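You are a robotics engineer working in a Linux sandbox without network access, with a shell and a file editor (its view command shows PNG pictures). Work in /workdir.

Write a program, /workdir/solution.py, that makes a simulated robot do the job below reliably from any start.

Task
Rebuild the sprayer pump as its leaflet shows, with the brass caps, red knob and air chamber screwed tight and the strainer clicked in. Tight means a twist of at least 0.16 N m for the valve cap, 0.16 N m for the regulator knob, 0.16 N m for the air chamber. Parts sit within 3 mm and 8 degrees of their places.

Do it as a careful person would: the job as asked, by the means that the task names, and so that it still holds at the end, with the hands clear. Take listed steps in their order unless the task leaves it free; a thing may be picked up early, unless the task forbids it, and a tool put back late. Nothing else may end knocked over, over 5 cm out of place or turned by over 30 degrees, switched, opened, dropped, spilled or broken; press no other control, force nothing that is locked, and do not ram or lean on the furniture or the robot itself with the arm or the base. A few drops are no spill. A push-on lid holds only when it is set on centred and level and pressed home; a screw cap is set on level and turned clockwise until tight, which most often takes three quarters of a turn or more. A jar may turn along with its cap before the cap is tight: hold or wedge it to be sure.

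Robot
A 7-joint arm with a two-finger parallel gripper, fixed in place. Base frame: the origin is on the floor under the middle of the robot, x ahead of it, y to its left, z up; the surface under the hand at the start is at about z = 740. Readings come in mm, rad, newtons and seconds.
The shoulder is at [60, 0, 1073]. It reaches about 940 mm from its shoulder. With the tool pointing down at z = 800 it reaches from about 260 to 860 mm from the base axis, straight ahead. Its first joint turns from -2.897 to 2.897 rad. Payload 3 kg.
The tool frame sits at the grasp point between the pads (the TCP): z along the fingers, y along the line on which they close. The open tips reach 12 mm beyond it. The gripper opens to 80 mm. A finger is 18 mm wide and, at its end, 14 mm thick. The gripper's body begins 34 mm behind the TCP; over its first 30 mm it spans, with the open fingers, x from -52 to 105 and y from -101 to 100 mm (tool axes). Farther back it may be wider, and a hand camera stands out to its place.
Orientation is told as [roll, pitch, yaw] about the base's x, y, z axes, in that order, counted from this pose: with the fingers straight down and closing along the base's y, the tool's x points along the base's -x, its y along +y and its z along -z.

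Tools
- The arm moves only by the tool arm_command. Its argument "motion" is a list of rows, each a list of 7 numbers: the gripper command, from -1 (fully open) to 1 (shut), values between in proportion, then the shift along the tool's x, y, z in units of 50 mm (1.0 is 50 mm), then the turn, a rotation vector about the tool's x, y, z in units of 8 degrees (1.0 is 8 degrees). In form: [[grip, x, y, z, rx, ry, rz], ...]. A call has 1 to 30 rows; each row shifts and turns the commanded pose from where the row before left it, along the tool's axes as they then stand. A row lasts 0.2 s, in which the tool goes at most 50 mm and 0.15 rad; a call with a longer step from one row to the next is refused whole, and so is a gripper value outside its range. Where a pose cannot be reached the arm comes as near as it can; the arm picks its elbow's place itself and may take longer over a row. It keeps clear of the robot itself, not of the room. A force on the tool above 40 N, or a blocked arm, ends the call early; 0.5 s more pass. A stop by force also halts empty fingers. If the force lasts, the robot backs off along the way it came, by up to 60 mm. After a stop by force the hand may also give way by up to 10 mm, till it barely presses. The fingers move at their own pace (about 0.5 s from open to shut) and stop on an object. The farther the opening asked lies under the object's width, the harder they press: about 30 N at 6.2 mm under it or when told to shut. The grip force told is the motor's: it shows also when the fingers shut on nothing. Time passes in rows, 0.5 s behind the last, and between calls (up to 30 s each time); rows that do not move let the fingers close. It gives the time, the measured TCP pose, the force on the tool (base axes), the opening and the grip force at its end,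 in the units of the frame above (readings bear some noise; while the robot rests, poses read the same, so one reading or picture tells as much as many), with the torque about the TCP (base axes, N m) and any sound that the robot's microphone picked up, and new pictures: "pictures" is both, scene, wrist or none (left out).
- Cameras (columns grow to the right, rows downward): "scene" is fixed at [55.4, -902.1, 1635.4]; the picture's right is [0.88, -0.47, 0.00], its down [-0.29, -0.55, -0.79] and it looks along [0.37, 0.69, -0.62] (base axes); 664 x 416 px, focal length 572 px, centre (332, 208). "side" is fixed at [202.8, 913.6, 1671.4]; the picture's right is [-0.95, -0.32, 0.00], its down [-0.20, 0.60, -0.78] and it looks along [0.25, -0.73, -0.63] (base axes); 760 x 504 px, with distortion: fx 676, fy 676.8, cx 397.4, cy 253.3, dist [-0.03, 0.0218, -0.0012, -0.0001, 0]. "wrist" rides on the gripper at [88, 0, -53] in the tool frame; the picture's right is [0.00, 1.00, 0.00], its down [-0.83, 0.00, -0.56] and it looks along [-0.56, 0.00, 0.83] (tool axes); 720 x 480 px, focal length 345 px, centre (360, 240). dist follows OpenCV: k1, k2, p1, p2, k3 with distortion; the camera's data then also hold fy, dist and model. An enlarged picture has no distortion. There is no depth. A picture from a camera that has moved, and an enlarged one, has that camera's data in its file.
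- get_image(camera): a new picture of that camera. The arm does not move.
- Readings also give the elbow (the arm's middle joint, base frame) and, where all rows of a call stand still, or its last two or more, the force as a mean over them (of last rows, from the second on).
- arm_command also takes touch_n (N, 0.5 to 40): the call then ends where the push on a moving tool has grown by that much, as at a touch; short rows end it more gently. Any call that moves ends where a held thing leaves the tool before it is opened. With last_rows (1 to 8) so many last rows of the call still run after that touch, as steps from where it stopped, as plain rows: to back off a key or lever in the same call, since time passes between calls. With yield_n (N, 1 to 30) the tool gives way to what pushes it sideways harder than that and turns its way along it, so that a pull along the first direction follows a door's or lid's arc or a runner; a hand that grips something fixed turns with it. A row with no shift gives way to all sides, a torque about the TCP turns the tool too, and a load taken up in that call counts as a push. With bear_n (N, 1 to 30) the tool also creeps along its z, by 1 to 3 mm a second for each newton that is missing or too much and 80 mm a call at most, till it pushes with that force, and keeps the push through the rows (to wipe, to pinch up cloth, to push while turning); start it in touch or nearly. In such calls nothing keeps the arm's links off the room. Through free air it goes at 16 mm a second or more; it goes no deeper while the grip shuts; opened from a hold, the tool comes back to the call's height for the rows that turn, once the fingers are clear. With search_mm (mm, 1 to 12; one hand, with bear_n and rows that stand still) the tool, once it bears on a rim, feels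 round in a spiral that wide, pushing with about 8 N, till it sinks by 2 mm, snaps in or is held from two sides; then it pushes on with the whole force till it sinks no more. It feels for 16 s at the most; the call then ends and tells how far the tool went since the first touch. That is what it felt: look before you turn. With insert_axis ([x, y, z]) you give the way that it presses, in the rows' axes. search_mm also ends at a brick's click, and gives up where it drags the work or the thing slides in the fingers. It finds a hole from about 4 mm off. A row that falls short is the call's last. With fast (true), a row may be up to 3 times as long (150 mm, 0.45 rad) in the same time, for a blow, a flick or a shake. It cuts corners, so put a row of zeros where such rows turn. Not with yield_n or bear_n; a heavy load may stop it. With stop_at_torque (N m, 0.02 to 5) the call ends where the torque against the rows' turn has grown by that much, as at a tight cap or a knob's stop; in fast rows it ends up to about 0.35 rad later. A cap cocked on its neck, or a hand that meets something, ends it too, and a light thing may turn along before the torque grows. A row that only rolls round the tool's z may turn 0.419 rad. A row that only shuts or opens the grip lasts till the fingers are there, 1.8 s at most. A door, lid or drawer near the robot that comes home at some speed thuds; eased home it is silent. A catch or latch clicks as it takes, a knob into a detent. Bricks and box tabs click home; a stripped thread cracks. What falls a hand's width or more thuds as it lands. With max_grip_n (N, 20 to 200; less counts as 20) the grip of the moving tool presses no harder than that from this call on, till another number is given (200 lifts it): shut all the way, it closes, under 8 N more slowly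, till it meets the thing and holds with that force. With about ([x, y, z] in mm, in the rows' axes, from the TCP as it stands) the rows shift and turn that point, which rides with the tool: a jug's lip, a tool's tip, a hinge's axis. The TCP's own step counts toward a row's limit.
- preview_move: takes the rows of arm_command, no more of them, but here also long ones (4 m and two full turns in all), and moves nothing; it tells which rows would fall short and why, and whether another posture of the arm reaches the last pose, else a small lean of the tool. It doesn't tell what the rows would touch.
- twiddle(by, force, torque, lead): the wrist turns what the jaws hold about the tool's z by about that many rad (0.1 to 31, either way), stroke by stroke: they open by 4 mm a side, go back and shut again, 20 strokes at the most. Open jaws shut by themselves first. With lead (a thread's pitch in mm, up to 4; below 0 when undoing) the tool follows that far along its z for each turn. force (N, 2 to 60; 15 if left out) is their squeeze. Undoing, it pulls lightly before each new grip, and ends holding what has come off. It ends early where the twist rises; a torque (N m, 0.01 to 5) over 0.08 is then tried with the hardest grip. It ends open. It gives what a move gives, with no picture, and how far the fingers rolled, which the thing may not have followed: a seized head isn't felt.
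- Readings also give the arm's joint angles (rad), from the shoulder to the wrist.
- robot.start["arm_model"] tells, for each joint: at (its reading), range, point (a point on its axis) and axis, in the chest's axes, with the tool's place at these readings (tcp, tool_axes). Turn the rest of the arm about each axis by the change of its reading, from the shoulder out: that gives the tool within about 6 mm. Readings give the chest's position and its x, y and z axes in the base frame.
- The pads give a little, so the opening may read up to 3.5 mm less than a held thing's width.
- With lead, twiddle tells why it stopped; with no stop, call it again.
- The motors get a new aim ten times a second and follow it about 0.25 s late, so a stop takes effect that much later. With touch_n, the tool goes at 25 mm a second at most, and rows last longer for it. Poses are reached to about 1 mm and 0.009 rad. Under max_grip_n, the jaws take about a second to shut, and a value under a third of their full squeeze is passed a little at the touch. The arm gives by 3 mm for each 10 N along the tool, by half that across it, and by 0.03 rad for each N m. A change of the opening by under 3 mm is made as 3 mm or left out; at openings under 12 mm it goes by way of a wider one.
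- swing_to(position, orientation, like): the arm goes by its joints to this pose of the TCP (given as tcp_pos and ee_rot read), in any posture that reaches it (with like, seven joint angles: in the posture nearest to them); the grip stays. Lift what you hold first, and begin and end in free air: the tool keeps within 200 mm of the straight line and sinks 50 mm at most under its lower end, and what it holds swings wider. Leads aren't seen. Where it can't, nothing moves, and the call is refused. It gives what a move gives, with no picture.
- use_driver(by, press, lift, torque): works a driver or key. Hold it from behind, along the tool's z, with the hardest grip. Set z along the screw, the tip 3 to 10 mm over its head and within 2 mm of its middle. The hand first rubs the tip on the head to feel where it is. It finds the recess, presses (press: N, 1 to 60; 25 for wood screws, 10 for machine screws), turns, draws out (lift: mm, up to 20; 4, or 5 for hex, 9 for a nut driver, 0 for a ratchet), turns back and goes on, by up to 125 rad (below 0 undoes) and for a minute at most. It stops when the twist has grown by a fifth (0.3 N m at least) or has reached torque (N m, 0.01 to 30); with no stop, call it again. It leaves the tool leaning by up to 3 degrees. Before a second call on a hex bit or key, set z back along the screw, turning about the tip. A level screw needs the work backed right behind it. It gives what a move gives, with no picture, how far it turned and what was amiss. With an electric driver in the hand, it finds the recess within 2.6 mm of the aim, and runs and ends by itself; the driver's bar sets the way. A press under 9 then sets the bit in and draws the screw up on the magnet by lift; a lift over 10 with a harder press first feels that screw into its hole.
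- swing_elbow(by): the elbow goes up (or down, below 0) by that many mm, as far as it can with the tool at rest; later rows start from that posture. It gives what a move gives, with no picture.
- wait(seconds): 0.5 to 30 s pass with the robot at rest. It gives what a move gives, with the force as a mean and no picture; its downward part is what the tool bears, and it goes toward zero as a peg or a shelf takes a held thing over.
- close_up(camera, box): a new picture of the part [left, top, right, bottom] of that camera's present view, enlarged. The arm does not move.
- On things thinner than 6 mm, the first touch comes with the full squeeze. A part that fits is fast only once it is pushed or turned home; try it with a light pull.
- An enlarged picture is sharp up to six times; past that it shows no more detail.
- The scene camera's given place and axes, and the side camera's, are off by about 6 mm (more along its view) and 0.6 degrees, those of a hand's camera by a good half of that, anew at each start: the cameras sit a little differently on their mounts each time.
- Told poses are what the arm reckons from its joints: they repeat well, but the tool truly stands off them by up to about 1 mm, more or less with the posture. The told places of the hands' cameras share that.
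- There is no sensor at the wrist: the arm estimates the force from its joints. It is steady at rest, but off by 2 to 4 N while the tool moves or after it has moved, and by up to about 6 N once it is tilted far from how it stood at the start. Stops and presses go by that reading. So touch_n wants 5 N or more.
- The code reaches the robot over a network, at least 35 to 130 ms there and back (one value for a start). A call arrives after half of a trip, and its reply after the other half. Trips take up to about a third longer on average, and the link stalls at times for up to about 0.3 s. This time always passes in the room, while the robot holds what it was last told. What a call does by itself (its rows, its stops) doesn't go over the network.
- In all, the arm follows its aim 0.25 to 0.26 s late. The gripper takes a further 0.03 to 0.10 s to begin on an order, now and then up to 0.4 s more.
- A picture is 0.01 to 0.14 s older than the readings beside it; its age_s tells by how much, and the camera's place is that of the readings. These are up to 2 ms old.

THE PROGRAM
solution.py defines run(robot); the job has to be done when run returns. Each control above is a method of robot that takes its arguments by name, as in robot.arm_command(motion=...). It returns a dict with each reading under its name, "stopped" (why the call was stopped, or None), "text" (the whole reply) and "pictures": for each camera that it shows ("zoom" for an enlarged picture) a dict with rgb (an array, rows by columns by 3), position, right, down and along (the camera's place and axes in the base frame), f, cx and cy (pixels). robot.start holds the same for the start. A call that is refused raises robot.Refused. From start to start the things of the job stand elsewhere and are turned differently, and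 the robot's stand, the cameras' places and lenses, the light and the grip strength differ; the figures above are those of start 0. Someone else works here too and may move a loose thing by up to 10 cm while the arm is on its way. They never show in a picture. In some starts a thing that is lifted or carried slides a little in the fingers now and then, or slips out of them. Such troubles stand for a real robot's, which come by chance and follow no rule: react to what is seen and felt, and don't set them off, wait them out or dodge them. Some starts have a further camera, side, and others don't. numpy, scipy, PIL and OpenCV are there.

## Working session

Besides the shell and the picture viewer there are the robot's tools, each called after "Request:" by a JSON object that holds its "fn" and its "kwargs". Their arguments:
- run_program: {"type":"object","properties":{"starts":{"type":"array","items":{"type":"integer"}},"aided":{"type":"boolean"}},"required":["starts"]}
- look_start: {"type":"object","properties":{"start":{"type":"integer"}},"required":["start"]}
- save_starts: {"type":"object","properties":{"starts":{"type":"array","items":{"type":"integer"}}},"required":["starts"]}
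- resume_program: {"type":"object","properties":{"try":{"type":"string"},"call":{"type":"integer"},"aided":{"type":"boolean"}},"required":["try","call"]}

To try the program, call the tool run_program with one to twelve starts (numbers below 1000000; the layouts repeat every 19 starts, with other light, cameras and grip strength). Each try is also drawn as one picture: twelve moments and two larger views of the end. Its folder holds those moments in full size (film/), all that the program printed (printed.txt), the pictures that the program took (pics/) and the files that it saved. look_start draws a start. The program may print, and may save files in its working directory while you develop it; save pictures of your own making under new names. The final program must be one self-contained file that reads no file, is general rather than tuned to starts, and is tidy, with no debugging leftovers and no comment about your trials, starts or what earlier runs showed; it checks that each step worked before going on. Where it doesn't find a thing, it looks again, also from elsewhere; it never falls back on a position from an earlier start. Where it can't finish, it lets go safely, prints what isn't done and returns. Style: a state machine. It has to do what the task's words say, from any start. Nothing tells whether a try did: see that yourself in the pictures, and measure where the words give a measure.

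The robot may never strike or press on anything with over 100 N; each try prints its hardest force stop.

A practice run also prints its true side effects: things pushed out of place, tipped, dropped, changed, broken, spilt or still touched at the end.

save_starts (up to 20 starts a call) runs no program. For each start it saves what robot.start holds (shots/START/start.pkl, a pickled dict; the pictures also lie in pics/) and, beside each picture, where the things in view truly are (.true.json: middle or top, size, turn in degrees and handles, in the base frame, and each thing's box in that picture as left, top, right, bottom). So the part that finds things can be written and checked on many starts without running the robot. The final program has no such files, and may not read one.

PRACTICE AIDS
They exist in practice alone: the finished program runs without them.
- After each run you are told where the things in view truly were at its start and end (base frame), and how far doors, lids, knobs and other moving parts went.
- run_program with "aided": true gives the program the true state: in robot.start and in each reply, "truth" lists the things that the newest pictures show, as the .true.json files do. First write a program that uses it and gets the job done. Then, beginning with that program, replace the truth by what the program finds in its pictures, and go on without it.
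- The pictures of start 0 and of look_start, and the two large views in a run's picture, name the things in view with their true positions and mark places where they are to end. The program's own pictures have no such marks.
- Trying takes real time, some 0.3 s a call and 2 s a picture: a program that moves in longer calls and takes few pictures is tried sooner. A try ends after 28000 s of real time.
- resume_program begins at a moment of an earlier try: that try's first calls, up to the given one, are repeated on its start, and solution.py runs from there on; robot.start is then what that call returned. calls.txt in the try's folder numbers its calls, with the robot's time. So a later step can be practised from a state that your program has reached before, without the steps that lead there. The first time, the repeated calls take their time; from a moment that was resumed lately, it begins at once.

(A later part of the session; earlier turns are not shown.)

```bash
cd /workdir && cat src/60_plan.py
```

```text
# ------------------------------------------------------------------------------------ planning

# How each kind is held to be fitted: the height of the fingertips over its foot, and its width there.
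FIT_HOLD = {SEAT: (4.5, 22.0), BALL: (4.0, 16.0), CAGE: (15.5, 22.0), CAP: (6.0, 36.8), PLUNGER: (14.0, 11.8),
            SPRING: (8.0, 20.6), KNOB: (16.0, 37.0), STRAINER: (33.5, 13.0), RING: (6.0, 7.0), CHAMBER: (38.0, 43.8)}
RING_WALL = 16.3        # the ring is pinched by its wall, this far from its middle
# The stretch of each kind, along its axis, by which it is moved about the table.
WAIST = {SEAT: (0.5, 8.5), BALL: (5.5, 10.5), CAGE: (1.0, 21.0), CAP: (1.0, 21.0), PLUNGER: (0.5, 10.0),
         SPRING: (1.0, 21.0), KNOB: (2.0, 38.0), STRAINER: (22.0, 31.0), RING: (0.0, 4.0), CHAMBER: (2.0, 58.0)}
# How far each kind may lean when it is let go and still come to stand, or to lie.
STANDS_FROM = {SEAT: 0.8, CAGE: 0.45, CAP: 0.6, PLUNGER: 0.6, SPRING: 0.45, KNOB: 0.35, STRAINER: 0.08, CHAMBER: 0.08}
LIES_FROM = {CAGE: 0.45, CAP: 0.3, KNOB: 0.45}
MARGINS = (7.0, 4.5, 2.5, 1.0)
PITCHES = np.arange(-5, 12) * 0.1
PAD_SPOTS = np.array([(0.0, 0.0, 1.0), (0.0, 0.0, 7.0), (-5.0, 0.0, 8.5), (3.0, 0.0, 9.5), (6.0, 0.0, 9.5)])
HAND_BODY = np.vstack([lattice((-32.0, -102.0, -100.0), (32.0, 102.0, -34.0), 13.0),
                       lattice((-25.0, -32.0, -40.0), (25.0, 25.0, 4.0), 12.0) @ CAMERA_AXES.T + CAMERA_AT,
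                       lattice((32.0, -15.0, -110.0), (80.0, 15.0, -68.0), 15.0),
                       lattice((-52.0, -40.0, -110.0), (-32.0, 40.0, -44.0), 13.0)])


@lru_cache(maxsize=64)
def hand_points(opening):
    """Points all over the hand, in the tool's frame."""
    finger = np.vstack([lattice((-9.0, 0.0, -5.0), (9.0, 14.0, TIP), 4.7)] + [
        lattice((-10.0, 0.0, z), (10.0, 14.0 + (-5.0 - z) * 0.68, z), 6.0) for z in (-11.0, -18.0, -26.0)])
    finger = finger + (0.0, opening / 2, 0.0)
    return np.vstack([finger, finger * (1.0, -1.0, 1.0), HAND_BODY])


def placed(points, pose):
    return pose[:3] + points @ tool_axes(*pose[3:]).T


def lowest_tip(pitch):
    """How far the fingertips reach below the TCP."""
    return TIP * np.cos(pitch) + 9.0 * abs(np.sin(pitch))


def in_hand(part, pos, axes):
    """A part's place in the tool's frame."""
    return replace(part, centre=(part.centre - pos) @ axes, axis=part.axis @ axes)


def in_room(held, pos, axes):
    return replace(held, centre=pos + axes @ held.centre, axis=axes @ held.axis)


def yaws_round(point, step=np.radians(10.0)):
    """All yaws, the most comfortable at a point first."""
    turns = np.arange(-np.pi, np.pi, step) + YAW_MIDDLE
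    return bearing(point) + turns[np.argsort(abs(turns))]


def yaw_at(point, yaw):
    """The same yaw, counted so that the last joint gets to it at a point."""
    middle = bearing(point) + YAW_MIDDLE
    return middle + wrap(yaw - middle)


class Purpose(Enum):
    FIT = auto()        # the part goes straight to the pump
    STAND = auto()      # it is stood up on the table
    LAY = auto()        # it is upside down, and is laid on its side to be stood up next
    SHIFT = auto()      # it is put where it is easier to get at


@lru_cache(maxsize=None)
def hand_depth(pitch):
    """How far the hand's body reaches below the TCP."""
    return -np.min(HAND_BODY @ tool_axes(0.0, pitch)[2])


def resting_height(held, pitch):
    """The height of the TCP over the table at which a held part, or else the fingertips, all but touch it."""
    return max(0.3 - in_room(held, np.zeros(3), tool_axes(0.0, pitch)).bottom, 1.5 + lowest_tip(pitch))


def turned_pitches(held, purpose, room):
    """The pitches from which a held part would come to stand, or to lie, each with its lean; the surest first.

    They leave so much room under the hand's body.
    """
    exact, leeway, drop = np.arctan2(held.axis[0], -held.axis[2]), STANDS_FROM[held.kind], 0.0
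    if purpose is Purpose.LAY:
        exact, leeway, drop = exact - np.copysign(np.pi / 2, exact), LIES_FROM[held.kind], 6.0
    for lean in np.arange(0.0, leeway + 0.01, 0.04):
        pitch = exact - np.sign(exact) * lean
        if -0.7 < pitch < 1.25 and hand_depth(round(pitch, 2)) + room < resting_height(held, pitch) + drop:
            yield pitch, lean


@dataclass
class Grasp:
    purpose: Purpose
    pose: np.ndarray
    span: float         # the part's width between the pads
    merit: float
    opening: float      # between the fingers as they go down round the part


class Planner:
    """Finds grasps, places and ways on which the arm touches nothing."""

    def __init__(self, kinematics, bench):
        self.kinematics, self.bench = kinematics, bench
        self.thorough = False       # whether to search finely, and to make do with hardly any room

    def terrains(self, blocks):
        return {margin: Terrain(self.bench.pump, blocks, margin) for margin in MARGINS + (0.1,) * self.thorough}

    def reaches(self, pose, terrain):
        """The joint angles for a pose, if there are any that keep the wrist and forearm clear."""
        joints = self.kinematics.solve(pose)
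        return joints if joints is not None and terrain.shortfall(self.kinematics.links(joints)) <= 0 else None

    def best(self, grasps, terrains, accept=lambda grasp: True):
        """The best of some grasps, by merit and by the room round the open fingers."""
        rated = []
        for grasp in grasps:
            if self.kinematics.out_of_range(grasp.pose):
                continue
            fitting = []
            for margin, terrain in reversed(terrains.items()):
                opening = min(round(grasp.opening + 2.0 * np.clip(margin + 1.5, 2.0, 6.0)), 80)
                if terrain.shortfall(placed(hand_points(opening), grasp.pose)) > 0:
                    break
                fitting = [replace(grasp, merit=grasp.merit + 3.0 * np.log(margin), opening=opening)]
            rated += fitting
        for grasp in sorted(rated, key=lambda g: -g.merit)[:250]:
            if (self.reaches(grasp.pose, terrains[MARGINS[1]]) is not None and self.kinematics.rises_from(grasp.pose)
                    and accept(grasp)):
                return grasp
        return None

    def grasp(self, part, near_yaw=None, shift_only=False, without=()):
        """The best way to pick a part up, or None."""
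        terrains = self.terrains(self.bench.blocks([part, *without]))

        def comfort(yaw):
            return -0.4 * abs(yaw - bearing(part.centre)) + (near_yaw is not None and abs(yaw - near_yaw) < 0.12)

        grasp = None
        if part.kind is RING or (part.upright and not shift_only):
            purpose = Purpose.SHIFT if shift_only else Purpose.FIT
            grasp = self.best(self.from_above(part, purpose, comfort), terrains,
                              lambda g: self.kinematics.reaches_past(g.pose, 10.0))
        elif not shift_only:
            grasp = self.best(self.turning(part, comfort), terrains)
        return grasp or self.best(self.slanted(part, Purpose.SHIFT, comfort) + self.endwise(part, comfort), terrains)

    def blockers(self, part):
        """The loose parts that must go before a part can be picked up, the nearest first."""
        others = [other for other in self.bench.loose if other is not part]
        others.sort(key=lambda other: apart(other.centre, part.centre))
        for other in others[:5]:
            if self.grasp(part, without=[other]) is not None:
                return [other]
        grasp = self.grasp(part, without=others)
        if grasp is None:
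            return []
        points = np.vstack([placed(hand_points(grasp.opening), grasp.pose),
                            self.kinematics.links(self.kinematics.solve(grasp.pose))])
        return [other for other in others
                if Terrain(self.bench.pump, self.bench.blocks_of(other), MARGINS[1]).shortfall(points) > 0]

    def from_above(self, part, purpose, comfort):
        """Grasps with the fingers straight down, as a part is held to be fitted."""
        tips, span = FIT_HOLD[part.kind]
        pos = part.at(max(tips, self.bench.pump.origin[2] + 1.3 - part.bottom) + TIP)
        return [Grasp(purpose, make_pose(pos + tool_axes(yaw)[:, 1] * aside, yaw), span, comfort(yaw), span)
                for yaw in yaws_round(pos) for aside in ((RING_WALL, -RING_WALL) if part.kind is RING else (0.0,))]

    def slanted(self, part, purpose, comfort):
        """Grasps at any slant that take a part by its waist. To shift a lying one, they may be a little askew."""
        (low, high), span = WAIST[part.kind], 2.0 * part.kind.radius
        waist = np.array([part.at(height) for height in np.linspace(low, high, 29)])
        spots = waist[[14, 22] if high - low < 30.0 else [3, 11, 17, 22, 27]]
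        if part.lying:
            skews = (0.0, -0.2, 0.2, -0.4, 0.4) if purpose is Purpose.SHIFT else (0.0,)
            along = np.arctan2(part.axis[1], part.axis[0])
            yaws = [(yaw_at(part.centre, along + turn + skew), abs(skew)) for turn in (0.0, np.pi) for skew in skews]
        else:
            yaws = [(yaw, 0.0) for yaw in yaws_round(part.centre, np.radians(3.0 if self.thorough else 10.0))]
        floor, points, grasps = part.bottom, part.points(), []
        for (yaw, skew), pitch in product(yaws, PITCHES):
            axes, room = tool_axes(yaw, pitch), span / np.cos(skew) + 18.0 * np.tan(skew)
            if self.kinematics.out_of_range(make_pose(part.centre - 15.0 * axes[:, 2], yaw, pitch)):
                continue
            merit = comfort(yaw) - 5.0 * skew - max(2.0 * pitch, -6.0 * pitch) * (purpose is Purpose.SHIFT)
            for spot, on_pad in product(spots, PAD_SPOTS * (np.copysign(1.0, pitch), 1.0, 1.0)):
                pos = spot - axes @ on_pad
                pos[2] = max(pos[2], floor + 2.0 + lowest_tip(pitch))
                x, _, z = ((waist - pos) @ axes).T
                covered = np.mean((abs(x) < 8.5) & (z > -5.0) & (z < TIP - 1.0)) * (high - low)
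                if covered >= 3.5 and np.min((points - pos) @ axes[:, 2]) > -30.0:
                    hold = 0.3 * min(covered, 12.0) - 0.06 * on_pad[2] - 0.05 * apart(spot, part.centre)
                    grasps.append(Grasp(purpose, make_pose(pos, yaw, pitch), span, merit + hold, room))
        return grasps

    def endwise(self, part, comfort):
        """Grasps that take a lying part by its ends. The pads sit off its axis, to bear on a hollow foot's wall."""
        yaws = [yaw_at(part.centre, np.arctan2(part.axis[1], part.axis[0]) + turn) for turn in (-np.pi / 2, np.pi / 2)]
        return [Grasp(Purpose.SHIFT, make_pose(part.centre - tool_axes(yaw, pitch) @ (-4.0, 0.0, 8.0), yaw, pitch),
                      part.kind.height, comfort(yaw) - 4.0 - 2.0 * abs(pitch), part.kind.height)
                for yaw, pitch in product(yaws, PITCHES) if part.lying]

    def at_port(self, part):
        """The best grasp on a part that stands on its port, with the fingers wide enough for one that leans."""
        grasps = self.from_above(part, Purpose.SHIFT, lambda yaw: -0.4 * abs(yaw - bearing(part.centre)))
        grasps += [replace(grasp, merit=grasp.merit + 8.0, opening=grasp.opening + 14.0) for grasp in grasps]
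        return self.best(grasps, self.terrains(self.bench.blocks()))

    def fishing(self, kind, cloud, tried):
        """The best grasp on a part that is known only as a cloud of points: a deep one, at a yaw not yet tried."""
        middle, terrains, grasps = cloud.mean(axis=0), self.terrains(self.bench.blocks()), []
        for yaw in yaws_round(middle):
            x, y, _ = ((cloud - middle) @ tool_axes(yaw)).T
            low, high = np.percentile(y, (2.0, 98.0))
            comfort = -0.4 * abs(yaw - bearing(middle)) - 4.0 * sum(abs(np.sin(yaw - old)) < 0.35 for old in tried)
            holds = [((low + high) / 2, max(high - low, 16.0), aside, -0.4 * abs(aside))
                     for aside in (0.0, -4.0, 4.0, -7.0, 7.0)]
            if kind is RING and np.mean((abs(x) < 9.0) & (abs(y - (low + high) / 2) < 9.0)) < 0.03:
                holds += [(low + 3.0, 7.0, 0.0, -12.0), (high - 3.0, 7.0, 0.0, -12.0)]  # by the wall: a last resort
            for (off, span, aside, hold), pitch, depth in product(holds, PITCHES[:-2], (-1.5, 1.0, 4.0, 8.0, 13.0)):
                pos = middle + tool_axes(yaw, pitch) @ (aside, off, depth - TIP)
                merit = comfort + hold + 5.0 * np.log(depth + 2.5) - 0.1 * span - 3.0 * abs(pitch)
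                grasps.append(Grasp(Purpose.SHIFT, make_pose(pos, yaw, pitch), span, merit, span))

        def can_shut(grasp):
            points = np.vstack([hand_points(round(grasp.span * share)) for share in (0.4, 0.7)])
            return terrains[min(terrains)].shortfall(placed(points, grasp.pose)) <= 0

        return self.best(grasps, terrains, can_shut)

    def turning(self, part, comfort):
        """Grasps from which a lying part can be stood up, or one that is upside down be laid on its side."""
        grasps = []
        for grasp in self.slanted(part, Purpose.LAY if part.inverted else Purpose.STAND, comfort):
            held = in_hand(part, grasp.pose[:3], tool_axes(*grasp.pose[3:]))
            for _, lean in islice(turned_pitches(held, grasp.purpose, 3.5), 1):
                grasps.append(replace(grasp, merit=grasp.merit - 3.0 * lean))
        return grasps

    def put_down(self, held, purpose, now):
        """The pose in which to let a held part go, at a clear spot within easy reach."""
        pump = self.bench.pump
        room, clear = self.bench.terrain(32.0), self.bench.terrain(5.0)
        spots = [pump.place((x, y, 0.0)) for x in np.arange(-310.0, 0.0, 25.0) for y in np.arange(-380.0, 381.0, 25.0)]
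        spots = [spot for spot in spots if 430.0 < np.hypot(*spot[:2]) < 690.0
                 and room.shortfall(spot + UP * 33.0 + np.vstack([circle(12) * held.kind.radius, np.zeros(3)])) <= 0]
        spots.sort(key=lambda spot: apart(spot, now) + 0.7 * apart(spot, pump.origin))
        pitches = [now[4]] if purpose is Purpose.SHIFT else [pitch for pitch, _ in turned_pitches(held, purpose, 2.0)]
        points, dead_ends = hand_points(round(2.0 * held.kind.radius + 14.0)), 0
        for pitch, spot in product(pitches, spots[:60]):
            height = resting_height(held, pitch)
            if purpose is Purpose.LAY:
                height = max(height, hand_depth(round(pitch, 2)) + 2.0)
            easiest = bearing(spot) + now[3] - bearing(now)
            for yaw in sorted(yaws_round(spot, np.radians(20.0)), key=lambda y: abs(y - easiest)):
                pose = make_pose(at_height(spot - tool_axes(yaw, pitch) @ held.centre, spot[2] + height), yaw, pitch)
                if (self.kinematics.out_of_range(pose) or clear.shortfall(placed(points, pose)) > 0
                        or self.reaches(pose, clear) is None):
                    continue
                part = self.come_to_rest(in_room(held, pose[:3], tool_axes(yaw, pitch)), purpose)
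                if dead_ends < 40 and not self.leads_on(part):
                    dead_ends += 1
                elif self.route(now, pose, 2.0 * held.kind.radius, held):
                    return pose
        raise Trouble("there is no room to put the part down")

    def leads_on(self, part):
        """Whether a part that is put down can be taken for its next handling."""
        if part.upright:
            return True
        return self.best(self.turning(part, lambda yaw: 0.0), self.terrains(self.bench.blocks())) is not None

    def come_to_rest(self, part, purpose):
        axis = UP if purpose is Purpose.STAND else part.laid() if purpose is Purpose.LAY else part.axis
        return replace(Part.resting(part.kind, part.centre, axis, self.bench.pump.origin[2]), trust=1.0)

    def stance(self, held, foot, opening, near_yaw):
        """The best upright pose that brings a held part's foot to a place on the pump, with room to let it go."""
        blocks = [block for block in self.bench.blocks() if apart(block.middle, self.bench.pump.local(foot)) > 5.0]
        stances = [Grasp(Purpose.FIT, make_pose(foot - tool_axes(yaw) @ held.at(0.0), yaw), opening,
                         -0.4 * abs(yaw - near_yaw) - 0.3 * abs(yaw - bearing(foot)), opening - 5.0)
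                   for yaw in yaws_round(foot)]
        stance = self.best(stances, self.terrains(blocks))
        if stance is None:
            raise Trouble("there is no room for the hand at the port")
        return stance.pose

    def look_pose(self, spot, yaw, opening, height, off):
        """A pose from which the hand camera looks down on a spot, from as near as it can to a level offset."""
        back = -level(bearing(spot))
        stances = [(yaw, 0.3), (yaw, 0.6), (bearing(spot), 0.3), (bearing(spot) + np.pi, 0.6), (bearing(spot), 0.0)]
        for aside, rise, (yaw, pitch) in product((0.0, 45.0, 90.0, 140.0), (0.0, 50.0, 100.0), stances):
            eye = spot + off + back * aside + UP * (height + rise)
            pose = camera_pose(eye, yaw, pitch)
            x, y, z = (spot - eye) @ tool_axes(yaw, pitch) @ CAMERA_AXES
            if abs(x) < 0.6 * z and -0.42 * z < y < 0.05 * z and self.can_look_from(pose, opening):
                return pose
        raise Trouble("there is no place to look from")

    def can_look_from(self, pose, opening):
        """Whether the arm can hold a pose with ease, and clear of everything."""
        if self.kinematics.out_of_range(pose + (*level(bearing(pose)) * 12.0, 0.0, 0.0)):
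            return False
        terrain = self.bench.airway()
        return (terrain.shortfall(placed(hand_points(round(opening)), pose)) <= 0
                and self.reaches(pose, terrain) is not None)

    def route(self, start, goal, opening, held=None):
        """Poses that lead from start up, across and down to goal, as low as is safe; or None."""
        terrain = self.bench.airway()
        points = hand_points(round(opening))
        points = points if held is None else np.vstack([points, held.points()])

        def eased(pose):
            radius = np.hypot(*pose[:2])
            return pose + (*level(bearing(pose)) * (np.clip(radius, 450.0, 600.0) - radius), 0.0, 0.0)

        def upright(pose):
            return make_pose(eased(pose)[:3], pose[3])

        best = None
        for via in ([], [eased(start)], [eased(goal)], [eased(start), eased(goal)],
                    [upright(start), upright(goal)], [eased(start), upright(start), upright(goal), eased(goal)]):
            poses = self.skim([start, *via, goal], points, terrain)
            if poses is not None:
                rise = max(pose[2] for pose in poses) - max(start[2], goal[2], poses[0][2], poses[-1][2])
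                if best is None or rise < best[0]:
                    best = (rise, poses)
                if rise < 70.0:
                    break
        return None if best is None else best[1]

    def skim(self, waypoints, points, terrain):
        """Poses along waypoints, each raised till it clears the terrain; None if one is out of reach."""
        poses = [waypoints[0]]
        for a, b in zip(waypoints, waypoints[1:]):
            count = int(np.ceil(max(apart(a, b) / 14.0, np.hypot(*(b - a)[3:]) / 0.066, 1.0)))
            poses += [a + (b - a) * (i + 1) / count for i in range(count)]
        poses = np.array(poses)
        joints, needs = self.kinematics.solve(poses[0]), []
        for pose, turn in zip(poses, np.gradient(poses[:, 3] - bearing(poses.T))):
            pose = raised(pose, max(terrain.shortfall(placed(points, pose)), 0.0))
            joints = self.kinematics.solve(pose, joints)
            if joints is None or (joints[5] < 0.25 and abs(pose[4]) > 0.05 and abs(turn) > 0.015):
                return None             # a slanted tool that turns on a straight wrist would flip it
            needs.append(pose[2] + max(terrain.shortfall(self.kinematics.links(joints)), 0.0))
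        steps = abs(np.subtract.outer(np.arange(len(poses)), np.arange(len(poses))))
        poses[:, 2] = np.max(np.array(needs) - 9.0 * np.maximum(steps - 2, 0), axis=1)
        return [*poses[:-1:2], poses[-1]]
```

```bash
cd /workdir && cat src/20_arm.py; cat dev/inject.py; cat dev/log.py
```

```text
# ------------------------------------------------------------------------------------- the arm

# Balls that fill the forearm: the share of the way from wrist to elbow, and how far they stand out to its left.
FOREARM = ((0.0, -12.0), (0.0, 35.0), (0.0, 75.0), (0.15, 0.0), (0.15, 65.0), (0.3, 50.0), (0.45, 20.0), (0.6, 0.0),
           (0.8, 0.0))
BOWL = np.vstack([circle(int(26 * np.cos(angle))) * np.cos(angle) - UP * np.sin(angle)
                  for angle in np.arange(0.0, 1.5, 0.24)])      # the lower half of a unit ball


class Kinematics:
    """Works out postures from the arm's model, with the elbow up."""

    def __init__(self, start):
        model, chest = start["arm_model"], np.array(start["chest position"], float)
        axes = np.array(start["chest axes"], float)
        self.at, self.limits = np.array(model["at"]), np.array(model["range"]) + (0.06, -0.06)
        self.limits[2:5] = (-1.0, 1.0), (0.62, self.limits[3, 1]), (-1.4, 1.4)  # elbow up and bent, wrist not flipped
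        self.points, self.axes = chest + np.array(model["point"]) @ axes, np.array(model["axis"]) @ axes
        self.tcp, self.tool = chest + np.array(model["tcp"]) @ axes, (np.array(model["tool_axes"]) @ axes).T

    def forward(self, joints):
        """The joints' points and axes, the TCP and the tool's axes."""
        turns = Rotation.from_rotvec(self.axes * (joints - self.at)[:, None]).as_matrix()
        turn, shift, points, axes = np.eye(3), np.zeros(3), [], []
        for point, axis, own in zip(self.points, self.axes, turns):
            points.append(turn @ point + shift)
            axes.append(turn @ axis)
            turn = turn @ own
            shift = points[-1] - turn @ point
        return np.array(points), np.array(axes), turn @ self.tcp + shift, turn @ self.tool

    def out_of_range(self, pose):
        """A quick test for poses beyond the stretched arm, or so near that the folded one could not rise from them."""
        along = tool_axes(*pose[3:])[:, 2]
        span = pose[:3] - 207.0 * along - self.points[0]
        return (np.hypot(span @ along, np.linalg.norm(np.cross(span, along)) - 88.0) > 716.5
                or np.hypot(*span[:2]) + 88.0 * along[2] < 235.0)

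    def solve(self, pose, joints=None):
        """The joint angles for a pose, starting from given ones; None if it is out of reach."""
        if joints is None:
            nearer = pose[:3] - 0.25 * apart(pose, self.points[0]) * level(bearing(pose)) + UP * 60.0
            level_tool = make_pose(nearer, pose[3])
            joints = np.array([bearing(pose), 0.3, 0.0, 2.0, 0.0, 0.85, bearing(pose) - pose[3]])
            for share in (0.0, 0.5):
                joints = self.approach(level_tool + share * (pose - level_tool), joints, 5)[0]
        joints, reached = self.approach(pose, joints, 30)
        return joints if reached else None

    def reaches_past(self, pose, by):
        """Whether a pose is within reach with some millimetres to spare."""
        return self.solve(pose + (*level(bearing(pose)) * by, 0.0, 0.0)) is not None

    def rises_from(self, pose):
        """Whether the tool can go straight up from a pose, as far as it must to travel."""
        return all(self.solve(raised(pose, by)) is not None for by in (45.0, 90.0))

    def approach(self, pose, joints, rounds):
        goal = tool_axes(*pose[3:])
        for _ in range(rounds):
            points, axes, tcp, tool = self.forward(joints)
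            miss = np.r_[(pose[:3] - tcp) / 300.0, Rotation.from_matrix(goal @ tool.T).as_rotvec()]
            if np.linalg.norm(miss) < 0.002:
                return joints, True
            at_limit = np.min(abs(joints[:, None] - self.limits), axis=1) < 1e-6
            ease = np.where(at_limit, 0.2, 1.0) * (1, 1, 0.3, 1, 1, 1, 1)
            slopes = np.hstack([np.cross(axes, tcp - points) / 300.0, axes]).T * ease
            step = slopes.T @ np.linalg.solve(slopes @ slopes.T + 1e-4 * np.eye(6), miss) * ease
            joints = np.clip(joints + step / max(1.0, abs(step).max() / 0.35), *self.limits.T)
        return joints, False

    def links(self, joints):
        """Points on the underside of the forearm and the wrist."""
        points, axes, _, _ = self.forward(joints)
        elbow, wrist, head = points[3], points[5], points[6] - axes[6] * ((points[6] - points[5]) @ axes[6])
        middles = [(wrist + (elbow - wrist) * share + axes[5] * aside, 60.0) for share, aside in FOREARM]
        middles += [(head + axes[6] * along, 52.0) for along in (-15.0, 30.0, 70.0)]
        return np.vstack([middle + radius * BOWL for middle, radius in middles])


class Arm:
    """Absolute moves on top of the robot's relative rows.

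    aim is the commanded pose, width the commanded opening and span the width of a firmly held part.
    """

    def __init__(self, robot):
        self.robot, self.heard = robot, ""
        self.read(robot.start)
        self.take_stock()
        self.width, self.span = self.opening, None

    def read(self, reply):
        self.reply = reply
        self.pos = np.array(reply["tcp_pos"], float)
        self.axes = Rotation.from_euler("xyz", reply["ee_rot"]).as_matrix() @ tool_axes(0.0)
        self.joints = np.array(reply["joint angles"], float)
        self.opening = reply["opening"]
        self.force = np.array(reply.get("mean force", reply["wrist_force"]), float)
        self.heard += str(reply.get("heard", ""))
        return reply

    def take_stock(self):
        """Takes the measured pose for the commanded one, after a call that ended who knows where."""
        near = bearing(self.pos) - self.joints[6]
        yaw = near + wrap(np.arctan2(-self.axes[0, 1], self.axes[1, 1]) - near)
        self.aim = make_pose(self.pos, yaw, np.arctan2(self.axes[2, 0], -self.axes[2, 2]))

    def anchor(self, joints=None):
        """Sets the robot's commanded pose to the one counted here, in a given posture. Only in free air."""
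        joints = self.joints if joints is None else joints
        self.read(self.robot.swing_to(position=self.aim[:3].tolist(), like=joints.tolist(),
                                      orientation=[0.0, float(self.aim[4]), float(wrap(self.aim[3]))]))

    def row(self, shift=(0.0, 0.0, 0.0), turn=(0.0, 0.0, 0.0)):
        grip = np.clip(1.0 - self.width / 40.0, -1.0, 1.0)
        return [float(v) for v in (grip, *np.divide(shift, 50.0), *np.divide(turn, np.radians(8.0)))]

    def rows_through(self, poses, step):
        rows, last = [], self.aim
        for pose in poses:
            change = pose - last
            count = int(np.ceil(max(np.linalg.norm(change[:3]) / step, np.hypot(*change[3:]) / 0.14, 1e-6)))
            for i in range(count):
                a, b = last + change * i / count, last + change * (i + 1) / count
                axes = tool_axes(*a[3:])
                turn = Rotation.from_matrix(axes.T @ tool_axes(*b[3:])).as_rotvec()
                rows.append(self.row(axes.T @ (b - a)[:3], turn))
            last = pose
        return rows

    def send(self, rows, **options):
        """Runs rows; gives the reason why they were cut short, if they were."""
        for i in range(0, len(rows), 30):
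            stopped = self.read(self.robot.arm_command(motion=rows[i:i + 30], **options))["stopped"]
            if self.span is not None and not self.holding():
                raise Trouble("the part has slipped out of the fingers")
            if "out of reach" in self.reply["text"]:
                raise Trouble("the arm fell short of its goal")
            if stopped:
                return stopped
        return None

    def follow(self, *poses, step=45.0, rest=0):
        """Goes through free air by way of poses, then rests for some rows."""
        stopped = self.send(self.rows_through(poses, step) + [self.row()] * rest)
        self.aim = poses[-1].copy()
        if stopped:
            raise Trouble(stopped)

    def rise(self, by, step=10.0, rest=0):
        self.follow(raised(self.aim, by), step=step, rest=rest)

    def lower(self, z, touch, step):
        """Goes straight down till the TCP is at a height; tells whether a touch of so many newtons came first."""
        goal = raised(self.aim, z - self.pos[2])
        touched = self.send(self.rows_through([goal], step), touch_n=touch) is not None
        self.aim = raised(goal, self.pos[2] - goal[2]) if touched else goal
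        return touched

    def push(self, by, rest):
        """Presses on downward by some millimetres, unless a jolt cuts that short."""
        goal = raised(self.aim, -by)
        jolted = self.send(self.rows_through([goal], by + 1.0) + [self.row()] * rest)
        self.aim = raised(goal, self.pos[2] - goal[2]) if jolted else goal

    def land(self, z, touch=9.0):
        """Goes slowly down to a height, or onto what lies in the way; gives the height reached."""
        self.push(1.5 if self.lower(z, touch, 1.5) else 0.0, rest=1)
        return self.pos[2]

    def ease_off(self):
        """Stops pressing down."""
        if self.aim[2] < self.pos[2] - 0.5:
            self.rise(self.pos[2] - self.aim[2], step=3.0)

    def settle(self, pos, within=0.3):
        """Nudges the tool, against the joints' friction, till it stands at pos."""
        for _ in range(4):
            miss = pos - self.pos
            if np.linalg.norm(miss * (1.0, 1.0, 0.5)) < within:
                break
            self.follow(self.aim + (*miss * 0.8, 0.0, 0.0), rest=1)

    def feel_for_hole(self, push, radius):
        """Bears down and feels round for the way in."""
        self.send([self.row()] * 3, bear_n=push, search_mm=radius)
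        self.take_stock()

    def twiddle(self, **how):
        """Turns what stands between the fingers; gives the reason why it stopped, if it did."""
        stopped = self.read(self.robot.twiddle(**how))["stopped"]
        self.take_stock()
        self.width = self.opening
        return stopped

    def roll_to(self, angle):
        """Turns the hand about its own axis till the last joint stands at an angle."""
        turn = angle - self.joints[6]
        count = int(abs(turn) / 0.3) + 1
        stopped = self.send([self.row(turn=(0.0, 0.0, turn / count))] * count + [self.row()])
        self.take_stock()
        if stopped:
            raise Trouble(stopped)

    def feel_twist(self, least):
        """Grips hard and turns clockwise by small steps; tells whether the thing bears that twist."""
        self.width = 0.0
        self.send([self.row()] * 3)
        idle, twist = self.reply["ft_torque"][2], 0.0
        for _ in range(6):
            stopped = self.send([self.row(turn=(0.0, 0.0, 0.01)), self.row(), self.row()])
            twist = self.reply["ft_torque"][2] - idle
            if stopped or twist >= least:
                break
        self.take_stock()
        return twist >= least

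    def open(self, width):
        self.width, self.span = min(width, 80.0), None
        self.send([self.row()])

    def close(self, span):
        """Shuts the fingers firmly on a thing of that width; tells whether they hold such a thing."""
        self.width = span - 7.0
        self.send([self.row()] * 2)
        self.span = span if span - 4.0 < self.opening < span + 2.0 else None
        return self.span is not None

    def seize(self):
        """Shuts the fingers slowly on a thing of any width; tells whether it comes along under a light pull."""
        self.width = 0.0
        jolted = self.send([self.row()] * 4, max_grip_n=20.0)
        self.width = self.opening if jolted else 0.0
        self.send([self.row()], max_grip_n=200.0)
        self.take_stock()
        self.span = 6.0 if self.opening > 3.0 and not jolted else None
        return self.span is not None and not self.lower(self.pos[2] + 20.0, 14.0, 3.0)

    def holding(self):
        return self.span is not None and self.opening > self.span - 4.0

# ---- fault injection: open the hand during carries
INJECT=dict(p=0.3,ring=1)
def setup(job):
    rng=np.random.default_rng(job.seed); arm=job.arm; follow=arm.follow; done={}
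    def f(*poses,step=45.0,rest=0):
        if job.held is not None and arm.span is not None and apart(arm.aim,poses[-1])>60 and job.grasp.purpose is Purpose.FIT:
            key=job.todo[0]; n=done.get(key,0); done[key]=n+1
            if (key[0] is RING and n<INJECT['ring']) or (n==0 and key[0] is not BALL and rng.random()<INJECT['p']):
                P=np.array([arm.aim,*poses]); run=np.r_[0,np.cumsum(np.linalg.norm(np.diff(P[:,:2],axis=0),axis=1))]
                s=run[-1]-rng.uniform(0,min(run[-1],130.0)) if rng.random()<0.75 else rng.uniform(0,run[-1])
                cut=np.array([np.interp(s,run,c) for c in P.T]); head=[p for p,r in zip(poses,run[1:]) if r<s]+[cut]
                rows=arm.rows_through(head,step); w=arm.width; arm.width=arm.opening+10; span=arm.span; arm.span=None
                rows[-1][0]=arm.row()[0]; arm.send(rows+[arm.row()]); arm.width=w; arm.send([arm.row()]*2); arm.span=span
                L(f'INJECT #{job.robot.n}',key[0].name,R(job.bench.pump.local(arm.pos),0))
                if arm.holding(): arm.aim=cut; return follow(*[p for p,r in zip(poses,run[1:]) if r>=s],step=step,rest=rest)
                raise Trouble('the part has slipped out of the fingers')
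        return follow(*poses,step=step,rest=rest)
    arm.follow=f

# ---- dev hooks
import pickle, traceback, zlib
_LOG=open('log.txt','w'); _TR=open('trace.txt','w'); _REC=[]; _SEARCH=[]
def L(*a): _LOG.write(' '.join(str(x) for x in a).replace(', ',',')+'\n'); _LOG.flush()
_print=print
def print(*a):
    if 'not done' not in str(a[0]): L('!!',_JOB[0].robot.n,*a); _print(str(a[0])[:110])
def R(x,n=1): return np.round(np.asarray(x,float),n).tolist()
KNOWN=('text','pictures','truth','stopped','joint angles','joints allow a turn about the tool\'s z of','elbow','chest position','chest axes','time_s','tcp_pos','ee_rot','wrist_force','ft_torque','opening','gripper_force','mean force','stops so far','strokes')
class Spy:
    def __init__(s,r): s.r=r; s.start=r.start; s.Refused=r.Refused; s.n=0; s.truth=[]
    def __getattr__(s,name):
        def call(**k):
            rep=getattr(s.r,name)(**k); s.n+=1
            if rep.get('pictures'): s.truth=rep.get('truth') or []
            if 'tcp_pos' in rep:
                _TR.write(f"{s.n} {rep['time_s']} {name} {[a for a in k if a!='motion']} {rep['tcp_pos']} {rep['ee_rot']} o{rep['opening']} g{rep['gripper_force']} F{rep['wrist_force']} T{rep['ft_torque']} j{R(rep['joint angles'],2)}\n".replace(', ',',')); _TR.flush()
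                ex={a:b for a,b in rep.items() if a not in KNOWN and not a.startswith('stopped in')}
                st=rep.get('stopped'); st=None if st and 'as much as was asked' in st else st
                if st or ex: L(f'  #{s.n} {name}',str(st)[:110],str(ex)[:260])
            return rep
        return call
def _near(job,kind,c):
    T=[t for t in job.robot.truth if t['name']==kind.name]
    t=min(T,key=lambda t:np.linalg.norm(np.array(t['centre'])-c)) if T else None
    return t if t and np.linalg.norm(np.array(t['centre'])-c)<40 else None
def _keep(self,what,p,v,t=None,**more):
    arm=self.arm; _REC.append(dict(what=what,n=self.robot.n,kind=p.kind.name,pic=v.picture,mount=self.mount,cast=self.cast,pos=arm.pos,axes=arm.axes,opening=arm.opening,centre=p.centre,axis=p.axis,truth=t,**more))
def _note(self,what,sight=None):
    arm=self.arm; s=f'{what} z{arm.pos[2]:.1f} o{arm.opening} F{R(arm.force,0)}'
    if what=='pre':
        p=self.part; q,ag=fit_resting(p,[sight]); t=_near(self,q.kind,q.centre)
        s=f'pre {self.grasp.purpose.name} at{R(p.centre,0)} m{p.match:.2f} y{self.grasp.pose[3]-bearing(arm.pos):.1f} p{self.grasp.pose[4]:.1f} fit{R((q.centre-p.centre)[:2])} {ag:.2f} sh{sight.shown_share(p):.2f} co{sight.colour_share(p):.2f} truth{t and R(np.array(t["centre"])-p.centre)}'
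        _keep(self,what,p,sight.view,t)
    if what=='exam':
        p=self.part; t=_near(self,p.kind,p.centre); _keep(self,what,p,sight.view,t)
        if p.upright and not (t and t['tilt']>20): return
        s=f'exam axis{R(p.axis)} m{p.match:.2f} truth{t and (R(np.array(t["centre"])-p.centre),t["tilt"])}'
    if what in ('over','down'):
        p=self.carried(); S=self.sight_of(p,8.0); t=_near(self,p.kind,p.centre)
        q,ag=fit_outline(p,[S],arm.axes.T[[0,2]],spread=1.0)
        s=f'{what} o{arm.opening} fit{R(((q.centre-p.centre)@arm.axes)[[0,2]])} {ag:.2f} sh{S.shown_share(p):.2f} co{S.colour_share(p):.2f} truth{t and (R((np.array(t["centre"])-p.centre)@arm.axes),t["tilt"])}'
        _keep(self,what,p,S.view,t)
    if what.startswith('check'):
        p=self.fitted_part(); t=_near(self,p.kind,p.centre); s=f'{what} truth{t and (R(np.array(t["centre"])-p.centre),t["tilt"])}'
        _keep(self,'check',p,sight,t)
    if what=='search':
        views,cloud=sight; pump=self.bench.pump; m=None if cloud is None else cloud.mean(0)
        T=[(R(pump.local(np.array(t['centre'])),0),t['tilt']) for t in self.robot.truth if t['name']==self.part.kind.name and apart(t['centre'],pump.origin)<230 and not any(np.linalg.norm(t['centre']-f.centre)<3 for f in self.bench.fitted)]
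        s=f'search {None if m is None else (len(cloud),R(pump.local(m),0))} truth{T}'.replace('.0','')
        _SEARCH.append(dict(n=self.robot.n,kind=self.part.kind.name,pics=[v.picture for v in views],before=[v.picture for _,v in self.first_looks],fitted=[(p.kind.name,p.centre) for p in self.bench.fitted],loose=[(p.kind.name,p.centre,p.axis) for p in self.bench.loose],truth=T))
    if what=='plan':
        g=self.grasp; s='plan '+(f'at{R(self.bench.pump.local(g.pose[:3]),0)} y{wrap(g.pose[3]-self.bench.pump.heading):.1f} p{g.pose[4]:.1f} w{g.span:.0f} o{g.opening}' if g else 'NONE')
    if what.startswith('tight'): s+=f' twist {arm.reply["ft_torque"][2]:.2f}'
    L(f'{arm.reply["time_s"]:.0f}s #{self.robot.n}',(self.part.kind.name.split()[-1] if self.part else ''),s)
Job.note=_note
_JOB=[None]
def setup(job): pass
def run(robot):
    job=_JOB[0]=Job(Spy(robot)); job.seed=zlib.crc32(np.asarray(robot.start['pictures']['wrist']['rgb']).tobytes()); setup(job)
    try: job.run()
    except Exception: L(traceback.format_exc()); _print(traceback.format_exc()[-400:])
    L('END',len(job.todo))
    pickle.dump(dict(rec=_REC,search=_SEARCH,pump=job.bench and (job.bench.pump.origin,job.bench.pump.heading),leaflet=job.bench and (job.bench.leaflet.foot,job.bench.leaflet.turn)),open('rec.pkl','wb'))
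```

```bash
cd /workdir && cat src/35_parts.py | sed -n 1,142p; sed -n 1,60p src/45_station.py
```

```text
# ----------------------------------------------------------------------------------- the parts

def drum(radius, low, high, bevel=0.8):
    return (low, radius - bevel), (low + bevel, radius), (high - bevel, radius), (high, radius - bevel)


def dome(radius, middle, rise, first=0.0):
    return tuple((middle + rise * np.sin(a), radius * np.cos(a)) for a in np.arange(first, 1.51, 0.25))


@dataclass(frozen=True, eq=False)
class Kind:
    """A body of revolution, told from the end that goes into the pump first: its foot."""
    name: str
    count: int
    pieces: tuple           # convex pieces: (colour, profile of (height, radius))
    faces: tuple = ()       # discs on its ends: (colour, height, radius, 1 if they face up, else -1)
    lean: float = 0.0       # how its axis rises when it lies on its side
    core: float = 1.0       # the share of its size that shows its colour; the rest mirrors the table

    @cached_property
    def profile(self):
        return np.concatenate([profile for _, profile in self.pieces])

    @cached_property
    def height(self):
        return self.profile[:, 0].max()

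    @cached_property
    def radius(self):
        return self.profile[:, 1].max()


SEAT = Kind("valve seat", 4, (("blue", drum(11.0, 0.0, 9.0)),), (("any", 9.0, 5.5, 1), ("any", 0.0, 5.5, -1)))
BALL = Kind("valve ball", 4, (("steel", ((0.0, 0.1), *dome(8.0, 8.0, 8.0, first=-1.5), (16.0, 0.1))),), core=0.85)
CAGE = Kind("valve cage", 3, (("steel", drum(11.0, 0.0, 22.3)),),
            (("white", 22.3, 10.3, 1), ("dark", 22.4, 4.0, 1), ("white", 0.0, 10.3, -1), ("steel", -0.1, 9.0, -1)))
CAP = Kind("valve cap", 3, (("brass", drum(18.3, 0.0, 22.0)),), (("gleam", 22.0, 17.3, 1),))
PLUNGER = Kind("regulator plunger", 1, (("brass", drum(10.8, 0.0, 10.5)), ("brass", drum(5.9, 9.5, 29.0))),
               (("gleam", 10.5, 10.0, 1), ("gleam", 29.0, 5.0, 1)), lean=-0.25)
SPRING = Kind("regulator spring", 1, (("steel", drum(10.3, 0.0, 22.0)),),
              (("hollow", 22.0, 7.5, 1), ("hollow", 0.0, 7.5, -1)), core=0.94)
KNOB = Kind("regulator knob", 1, (("red", drum(18.6, 0.0, 40.0)),))
STRAINER = Kind("strainer", 1, (("mesh", ((0.0, 1.0),) + drum(10.7, 1.6, 22.0)), ("green", drum(14.9, 21.2, 31.4)),
                                ("green", drum(6.5, 30.0, 52.3, bevel=1.4))), lean=0.2)
RING = Kind("sealing ring", 1, (("black", drum(19.9, 0.0, 4.0)),), (("any", 4.0, 15.5, 1),))
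CHAMBER = Kind("air chamber", 1, (("steel", drum(20.8, 0.0, 13.5)),
                                  ("yellow", ((12.7, 21.0), (13.7, 21.9)) + dome(21.9, 59.4, 14.7))))
KINDS = (SEAT, BALL, CAGE, CAP, PLUNGER, SPRING, KNOB, STRAINER, RING, CHAMBER)


@dataclass(eq=False)
class Part:
    kind: Kind
    centre: np.ndarray
    axis: np.ndarray        # from its foot to its top
    match: float = 0.0      # how well it fitted the picture that it was found in, up to 1
    trust: float = 0.0      # the same, weighed by how good a picture of it that was

    @classmethod
    def resting(cls, kind, spot, axis, floor):
        part = cls(kind, np.array(spot, float), np.array(axis, float))
        part.centre[2] += floor - part.bottom
        return part

    def at(self, height):
        """The point of the axis at a height over the foot."""
        return self.centre + self.axis * (height - self.kind.height / 2)

    @property
    def bottom(self):
        heights, radii = self.kind.profile.T
        return self.at(0.0)[2] + np.min(heights * self.axis[2] - radii * np.hypot(*self.axis[:2]))

    @property
    def upright(self):
        return self.axis[2] > 0.9

    @property
    def lying(self):
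        return abs(self.axis[2]) < 0.7

    @property
    def inverted(self):
        return self.axis[2] < -0.9

    def laid(self):
        """Its axis once it has come to rest on its side."""
        return unit(at_height(self.axis, 0.0)) * np.cos(self.kind.lean) + UP * np.sin(self.kind.lean)

    def rings(self, profile, count=32):
        """Points round the axis, for each (height, radius) of a profile."""
        x, y, z = self.axis
        side = unit(np.array([-z, 0.0, x] if abs(z) > 0.7 else [y, -x, 0.0]))
        spokes = circle(count)[:, :2] @ [side, np.cross(self.axis, side)]
        return np.concatenate([self.at(height) + radius * spokes for height, radius in profile])

    def points(self, count=16):
        return self.rings(self.kind.profile, count)

    def coloured(self, profile, count):
        """Rings round as much of it as shows its colour, which is its upper part."""
        top = at_height(self.centre, 2.0 * self.centre[2] - self.bottom)
        return top + (self.rings(profile, count) - top) * self.kind.core

    def layers(self, eye):
        """The colours and points of its pieces and of the faces turned to an eye, farthest first."""
        eye_height = (eye - self.at(0.0)) @ self.axis
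        layers = [((profile[0][0] + profile[-1][0]) / 2, colour, profile) for colour, profile in self.kind.pieces]
        layers += [(height, colour, [(height, radius)]) for colour, height, radius, side in self.kind.faces
                   if (eye_height - height) * side > 0]
        layers.sort(key=lambda layer: -abs(layer[0] - eye_height))
        return [(colour, self.coloured(profile, 24)) for _, colour, profile in layers]

    def outline(self, view, spacing=1.0):
        """Points along its outline in a view, their outward normals there and their colours."""
        shells = [self.coloured(profile, 48) for _, profile in self.kind.pieces]
        shells = [points[hull(view.project(points))] for points in shells]
        borders = [view.project(points).astype(np.float32) for points in shells]
        found = []
        for (colour, _), loop, border in zip(self.kind.pieces, shells, borders):
            loop = np.vstack([loop, loop[:1]])
            run = np.r_[0.0, np.cumsum(np.linalg.norm(np.diff(view.project(loop), axis=0), axis=1))]
            stations = np.arange(0.0, run[-1], spacing * view.scale(self.centre))
            points = np.column_stack([np.interp(stations, run, column) for column in loop.T])
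            pixels = view.project(points)
            free = [all(other is border or cv2.pointPolygonTest(other, tuple(pixel), False) < 0 for other in borders)
                    for pixel in pixels]
            found.append((points[free], outward(pixels)[free], colour))
        return found


def hull(pixels):
    return cv2.convexHull(pixels.astype(np.float32), returnPoints=False)[:, 0]


def paint(canvas, pixels, value=1):
    """Fills the convex hull of pixels."""
    border = np.clip(pixels[hull(pixels)], -1e6, 1e6)
    cv2.fillConvexPoly(canvas, np.round(border * 16).astype(np.int32), value, shift=4)
    return canvas

# --------------------------------------------------------------------------------- the station

@dataclass
class Block:
    """An upright prism with rounded corners that stands on the table; in the pump's frame."""
    middle: tuple
    half: tuple             # half length and width, without the rounding
    rounding: float
    top: float
    colours: tuple = ()     # the colours of parts that cannot be told from it
    turn: float = 0.0

    def points(self, margin=0.0):
        ring = circle(24) @ turn_z(np.pi / 24)
        ring = np.sign(ring) * (*self.half, 0.0) + ring * (self.rounding + margin)
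        ring = ring @ turn_z(self.turn).T + (*self.middle, 0.0)
        return np.vstack([ring, ring + UP * self.top])

    def holds(self, spot, margin=0.0):
        return np.all(abs((spot[:2] - self.middle) @ turn_z(self.turn)[:2, :2]) < np.add(self.half, margin))


GREYS = ("steel", "white", "dark", "black", "mesh", "gleam", "hollow")
METALS = GREYS + ("brass", "yellow")
COLOURS = METALS + ("blue", "green", "red")
RED_PLATE = Block((0.0, 0.0), PLATE[:2], 0.0, PLATE[2], ("red",))
RING_BAR = Block((16.0, -175.0), (22.0, 8.5), 0.0, 15.0)
RACK = Block((-15.0, 237.0), (13.0, 88.0), 0.0, 12.0)
FIXTURES = [RED_PLATE, RING_BAR, RACK,
            Block((16.0, -175.0), (22.0, 22.0), 0.0, 4.0),              # the foot of the ring's stand
            Block((0.0, 0.0), (45.0, 85.0), 4.0, 21.0, METALS),         # the pump's body
            Block((-34.0, -103.0), (1.0, 15.0), 8.0, 26.0, METALS)]     # its outlet
FIXTURES += [Block((x, 0.0), half, radius, top, METALS * (top > 25.0))  # its round pipes
             for x, half in ((-34.0, (0.0, 64.0)), (34.0, (0.0, 72.0)), (0.0, (34.0, 0.0)))
             for radius, top in ((8.5, 24.0), (6.5, 27.5))]
FIXTURES += [Block((x, y), (0.0, 0.0), 6.0, 10.0, GREYS) for x in (-52.0, 52.0) for y in (-101.0, 101.0)]
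FIXTURES += [Block((x, y), (0.0, 0.0), radius, top, METALS) for x, y, rim in PORTS.values()
             for radius, top in ((20.0, 36.0), (NECK_RADIUS + 0.5, rim))]
TABLE_AREA = ((-418.0, -560.0), (370.0, 438.0))
# What stands at the neighbouring places of the bench, and the wall behind it.
OTHER_JOBS = [Block((10.0, -660.0), (105.0, 205.0), 0.0, 35.0, COLOURS),
              Block((270.0, -700.0), (120.0, 215.0), 0.0, 270.0, COLOURS),
              Block((0.0, 700.0), (400.0, 220.0), 0.0, 50.0), Block((0.0, 850.0), (400.0, 220.0), 0.0, 150.0),
              Block((270.0, 780.0), (120.0, 215.0), 0.0, 270.0), Block((875.0, 0.0), (500.0, 2000.0), 0.0, 2000.0)]


@dataclass
class Leaflet:
    """The leaning leaflet and its prop; in the pump's frame."""
    foot: tuple = (152.0, 0.0, 0.0)     # the middle of its lower edge
    turn: float = 0.0
    SLOPE, LENGTH, HALF_WIDTH, DEPTH = 1.035, 305.0, 215.0, 200.0
    RISE = np.array([np.cos(SLOPE), 0.0, np.sin(SLOPE)])

    def place(self, points):
        return np.asarray(points) @ turn_z(self.turn).T + self.foot

    def points(self):
        return self.place([corner + (0.0, side * self.HALF_WIDTH, 0.0) for side in (1, -1)
```

```bash
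cd /workdir && for s in 96 97 99 100; do echo == $s; grep -E '^!!|END|INJECT|search|plan|landed|seized|force' runs/041_start$s/log.txt | cut -c1-130 | tail -22; done
```

```text
== 96
!! 560 the fingers hold no valve cage
!! 601 choose: no valve cage is in sight
!! 611 the valve cage is not at its port
973s #622 cage search (3031,[-5,28,30]) truth[([-6,30,32],180)]
973s #622 cage plan at[-1.0,27.0,41.0] y-0.1 p0.0 w26 o31
991s #628 cage landed 1.8 depth -2.6 z783.2 o30.7 F[-3.0,0.0,2.0]
!! 628 the fingers hold no valve cage
1011s #642 cage search (3233,[-5,29,30]) truth[([-6,30,32],180)]
1011s #642 cage plan at[-6.0,32.0,41.0] y-1.4 p0.0 w16 o21
1025s #647 cage landed 14.0 depth -14.4 z795.1 o20.8 F[0.0,-2.0,1.0]
!! 647 the fingers hold no valve cage
1047s #661 cage search (2579,[-3,31,30]) truth[]
1047s #661 cage plan at[1.0,30.0,41.0] y-0.2 p0.0 w21 o26
1065s #667 cage landed 1.4 depth -2.1 z782.7 o26.2 F[0.0,0.0,1.0]
!! 667 the fingers hold no valve cage
!! 708 choose: no valve cage is in sight
!! 718 the valve cage is not at its port
1171s #729 cage search (2681,[-3,31,31]) truth[]
1171s #729 cage plan at[-3.0,31.0,42.0] y0.8 p0.0 w19 o23
1191s #735 cage landed -1.5 depth 0.5 z780.1 o22.4 F[-0.0,-0.0,1.0]
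1197s #738 cage seized z800.4 o20.8 F[-1.0,-1.0,-0.0]
END 10
== 97
601s #341 seat search (2037,[18,30,27]) truth[([17,30,29],155)]
601s #341 seat plan at[18.0,34.0,41.0] y1.4 p0.0 w20 o25
620s #346 seat landed 2.9 depth -9.5 z783.5 o24.8 F[-1.0,2.0,2.0]
!! 346 the fingers hold no valve seat
642s #360 seat search (2032,[18,30,27]) truth[([17,30,29],155)]
642s #360 seat plan at[18.0,30.0,41.0] y-1.2 p0.0 w20 o25
657s #365 seat landed 2.7 depth -9.3 z783.3 o25.2 F[-0.0,2.0,2.0]
!! 365 the fingers hold no valve seat
!! 368 no valve seat seems within reach
689s #379 seat search (2009,[18,29,27]) truth[([17,30,29],155)]
689s #379 seat plan at[18.0,33.0,41.0] y1.4 p0.0 w20 o25
709s #385 seat landed 2.9 depth -9.5 z783.5 o25.2 F[-0.0,1.0,1.0]
!! 385 the fingers hold no valve seat
731s #399 seat search (2006,[18,29,27]) truth[([17,30,29],155)]
731s #399 seat plan at[18.0,29.0,41.0] y-1.2 p0.0 w20 o25
746s #404 seat landed 2.8 depth -9.5 z783.5 o24.8 F[0.0,2.0,2.0]
!! 404 the fingers hold no valve seat
768s #418 seat search (2023,[18,30,27]) truth[([17,30,29],155)]
768s #418 seat plan at[18.0,34.0,41.0] y1.4 p0.0 w20 o25
788s #424 seat landed 2.9 depth -9.5 z783.5 o24.8 F[-0.0,4.0,2.0]
!! 424 the fingers hold no valve seat
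END 17
== 99
!! 897 insert: the part has slipped out of the fingers
!! 907 the regulator plunger is not at its port
!! 933 insert: the regulator plunger does not go in
INJECT #1020 regulator knob [25.0,72.0,118.0]
!! 1020 insert: the part has slipped out of the fingers
!! 1028 the regulator knob is not at its port
1715s #1043 knob search None truth[]
!! 1081 choose: no regulator knob is in sight
!! 1091 the regulator knob is not at its port
1812s #1102 knob search None truth[]
!! 1140 choose: no regulator knob is in sight
!! 1150 the regulator knob is not at its port
1908s #1161 knob search None truth[]
!! 1199 choose: no regulator knob is in sight
!! 1209 the regulator knob is not at its port
2004s #1220 knob search None truth[]
!! 1258 choose: no regulator knob is in sight
!! 1268 the regulator knob is not at its port
2100s #1279 knob search None truth[]
!! 1317 choose: no regulator knob is in sight
!! 1327 the regulator knob is not at its port
END 4
== 100
491s #259 seat search (1687,[-1,-27,25]) truth[([-2,-28,25],180)]
491s #259 seat plan NONE
!! 264 no valve seat seems within reach
530s #275 seat search (1715,[-1,-28,25]) truth[([-2,-28,25],180)]
530s #275 seat plan NONE
!! 280 no valve seat seems within reach
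569s #291 seat search (1656,[-1,-27,25]) truth[([-2,-28,25],180)]
569s #291 seat plan NONE
!! 296 no valve seat seems within reach
608s #307 seat search (1693,[-1,-28,25]) truth[([-2,-28,25],180)]
608s #307 seat plan NONE
!! 312 no valve seat seems within reach
647s #323 seat search (1678,[-1,-28,24]) truth[([-2,-28,25],180)]
647s #323 seat plan NONE
!! 328 no valve seat seems within reach
686s #339 seat search (1636,[-1,-28,24]) truth[([-2,-28,25],180)]
686s #339 seat plan NONE
!! 344 no valve seat seems within reach
725s #355 seat search (1700,[-1,-27,25]) truth[([-2,-28,25],180)]
725s #355 seat plan NONE
!! 360 no valve seat seems within reach
END 17
```

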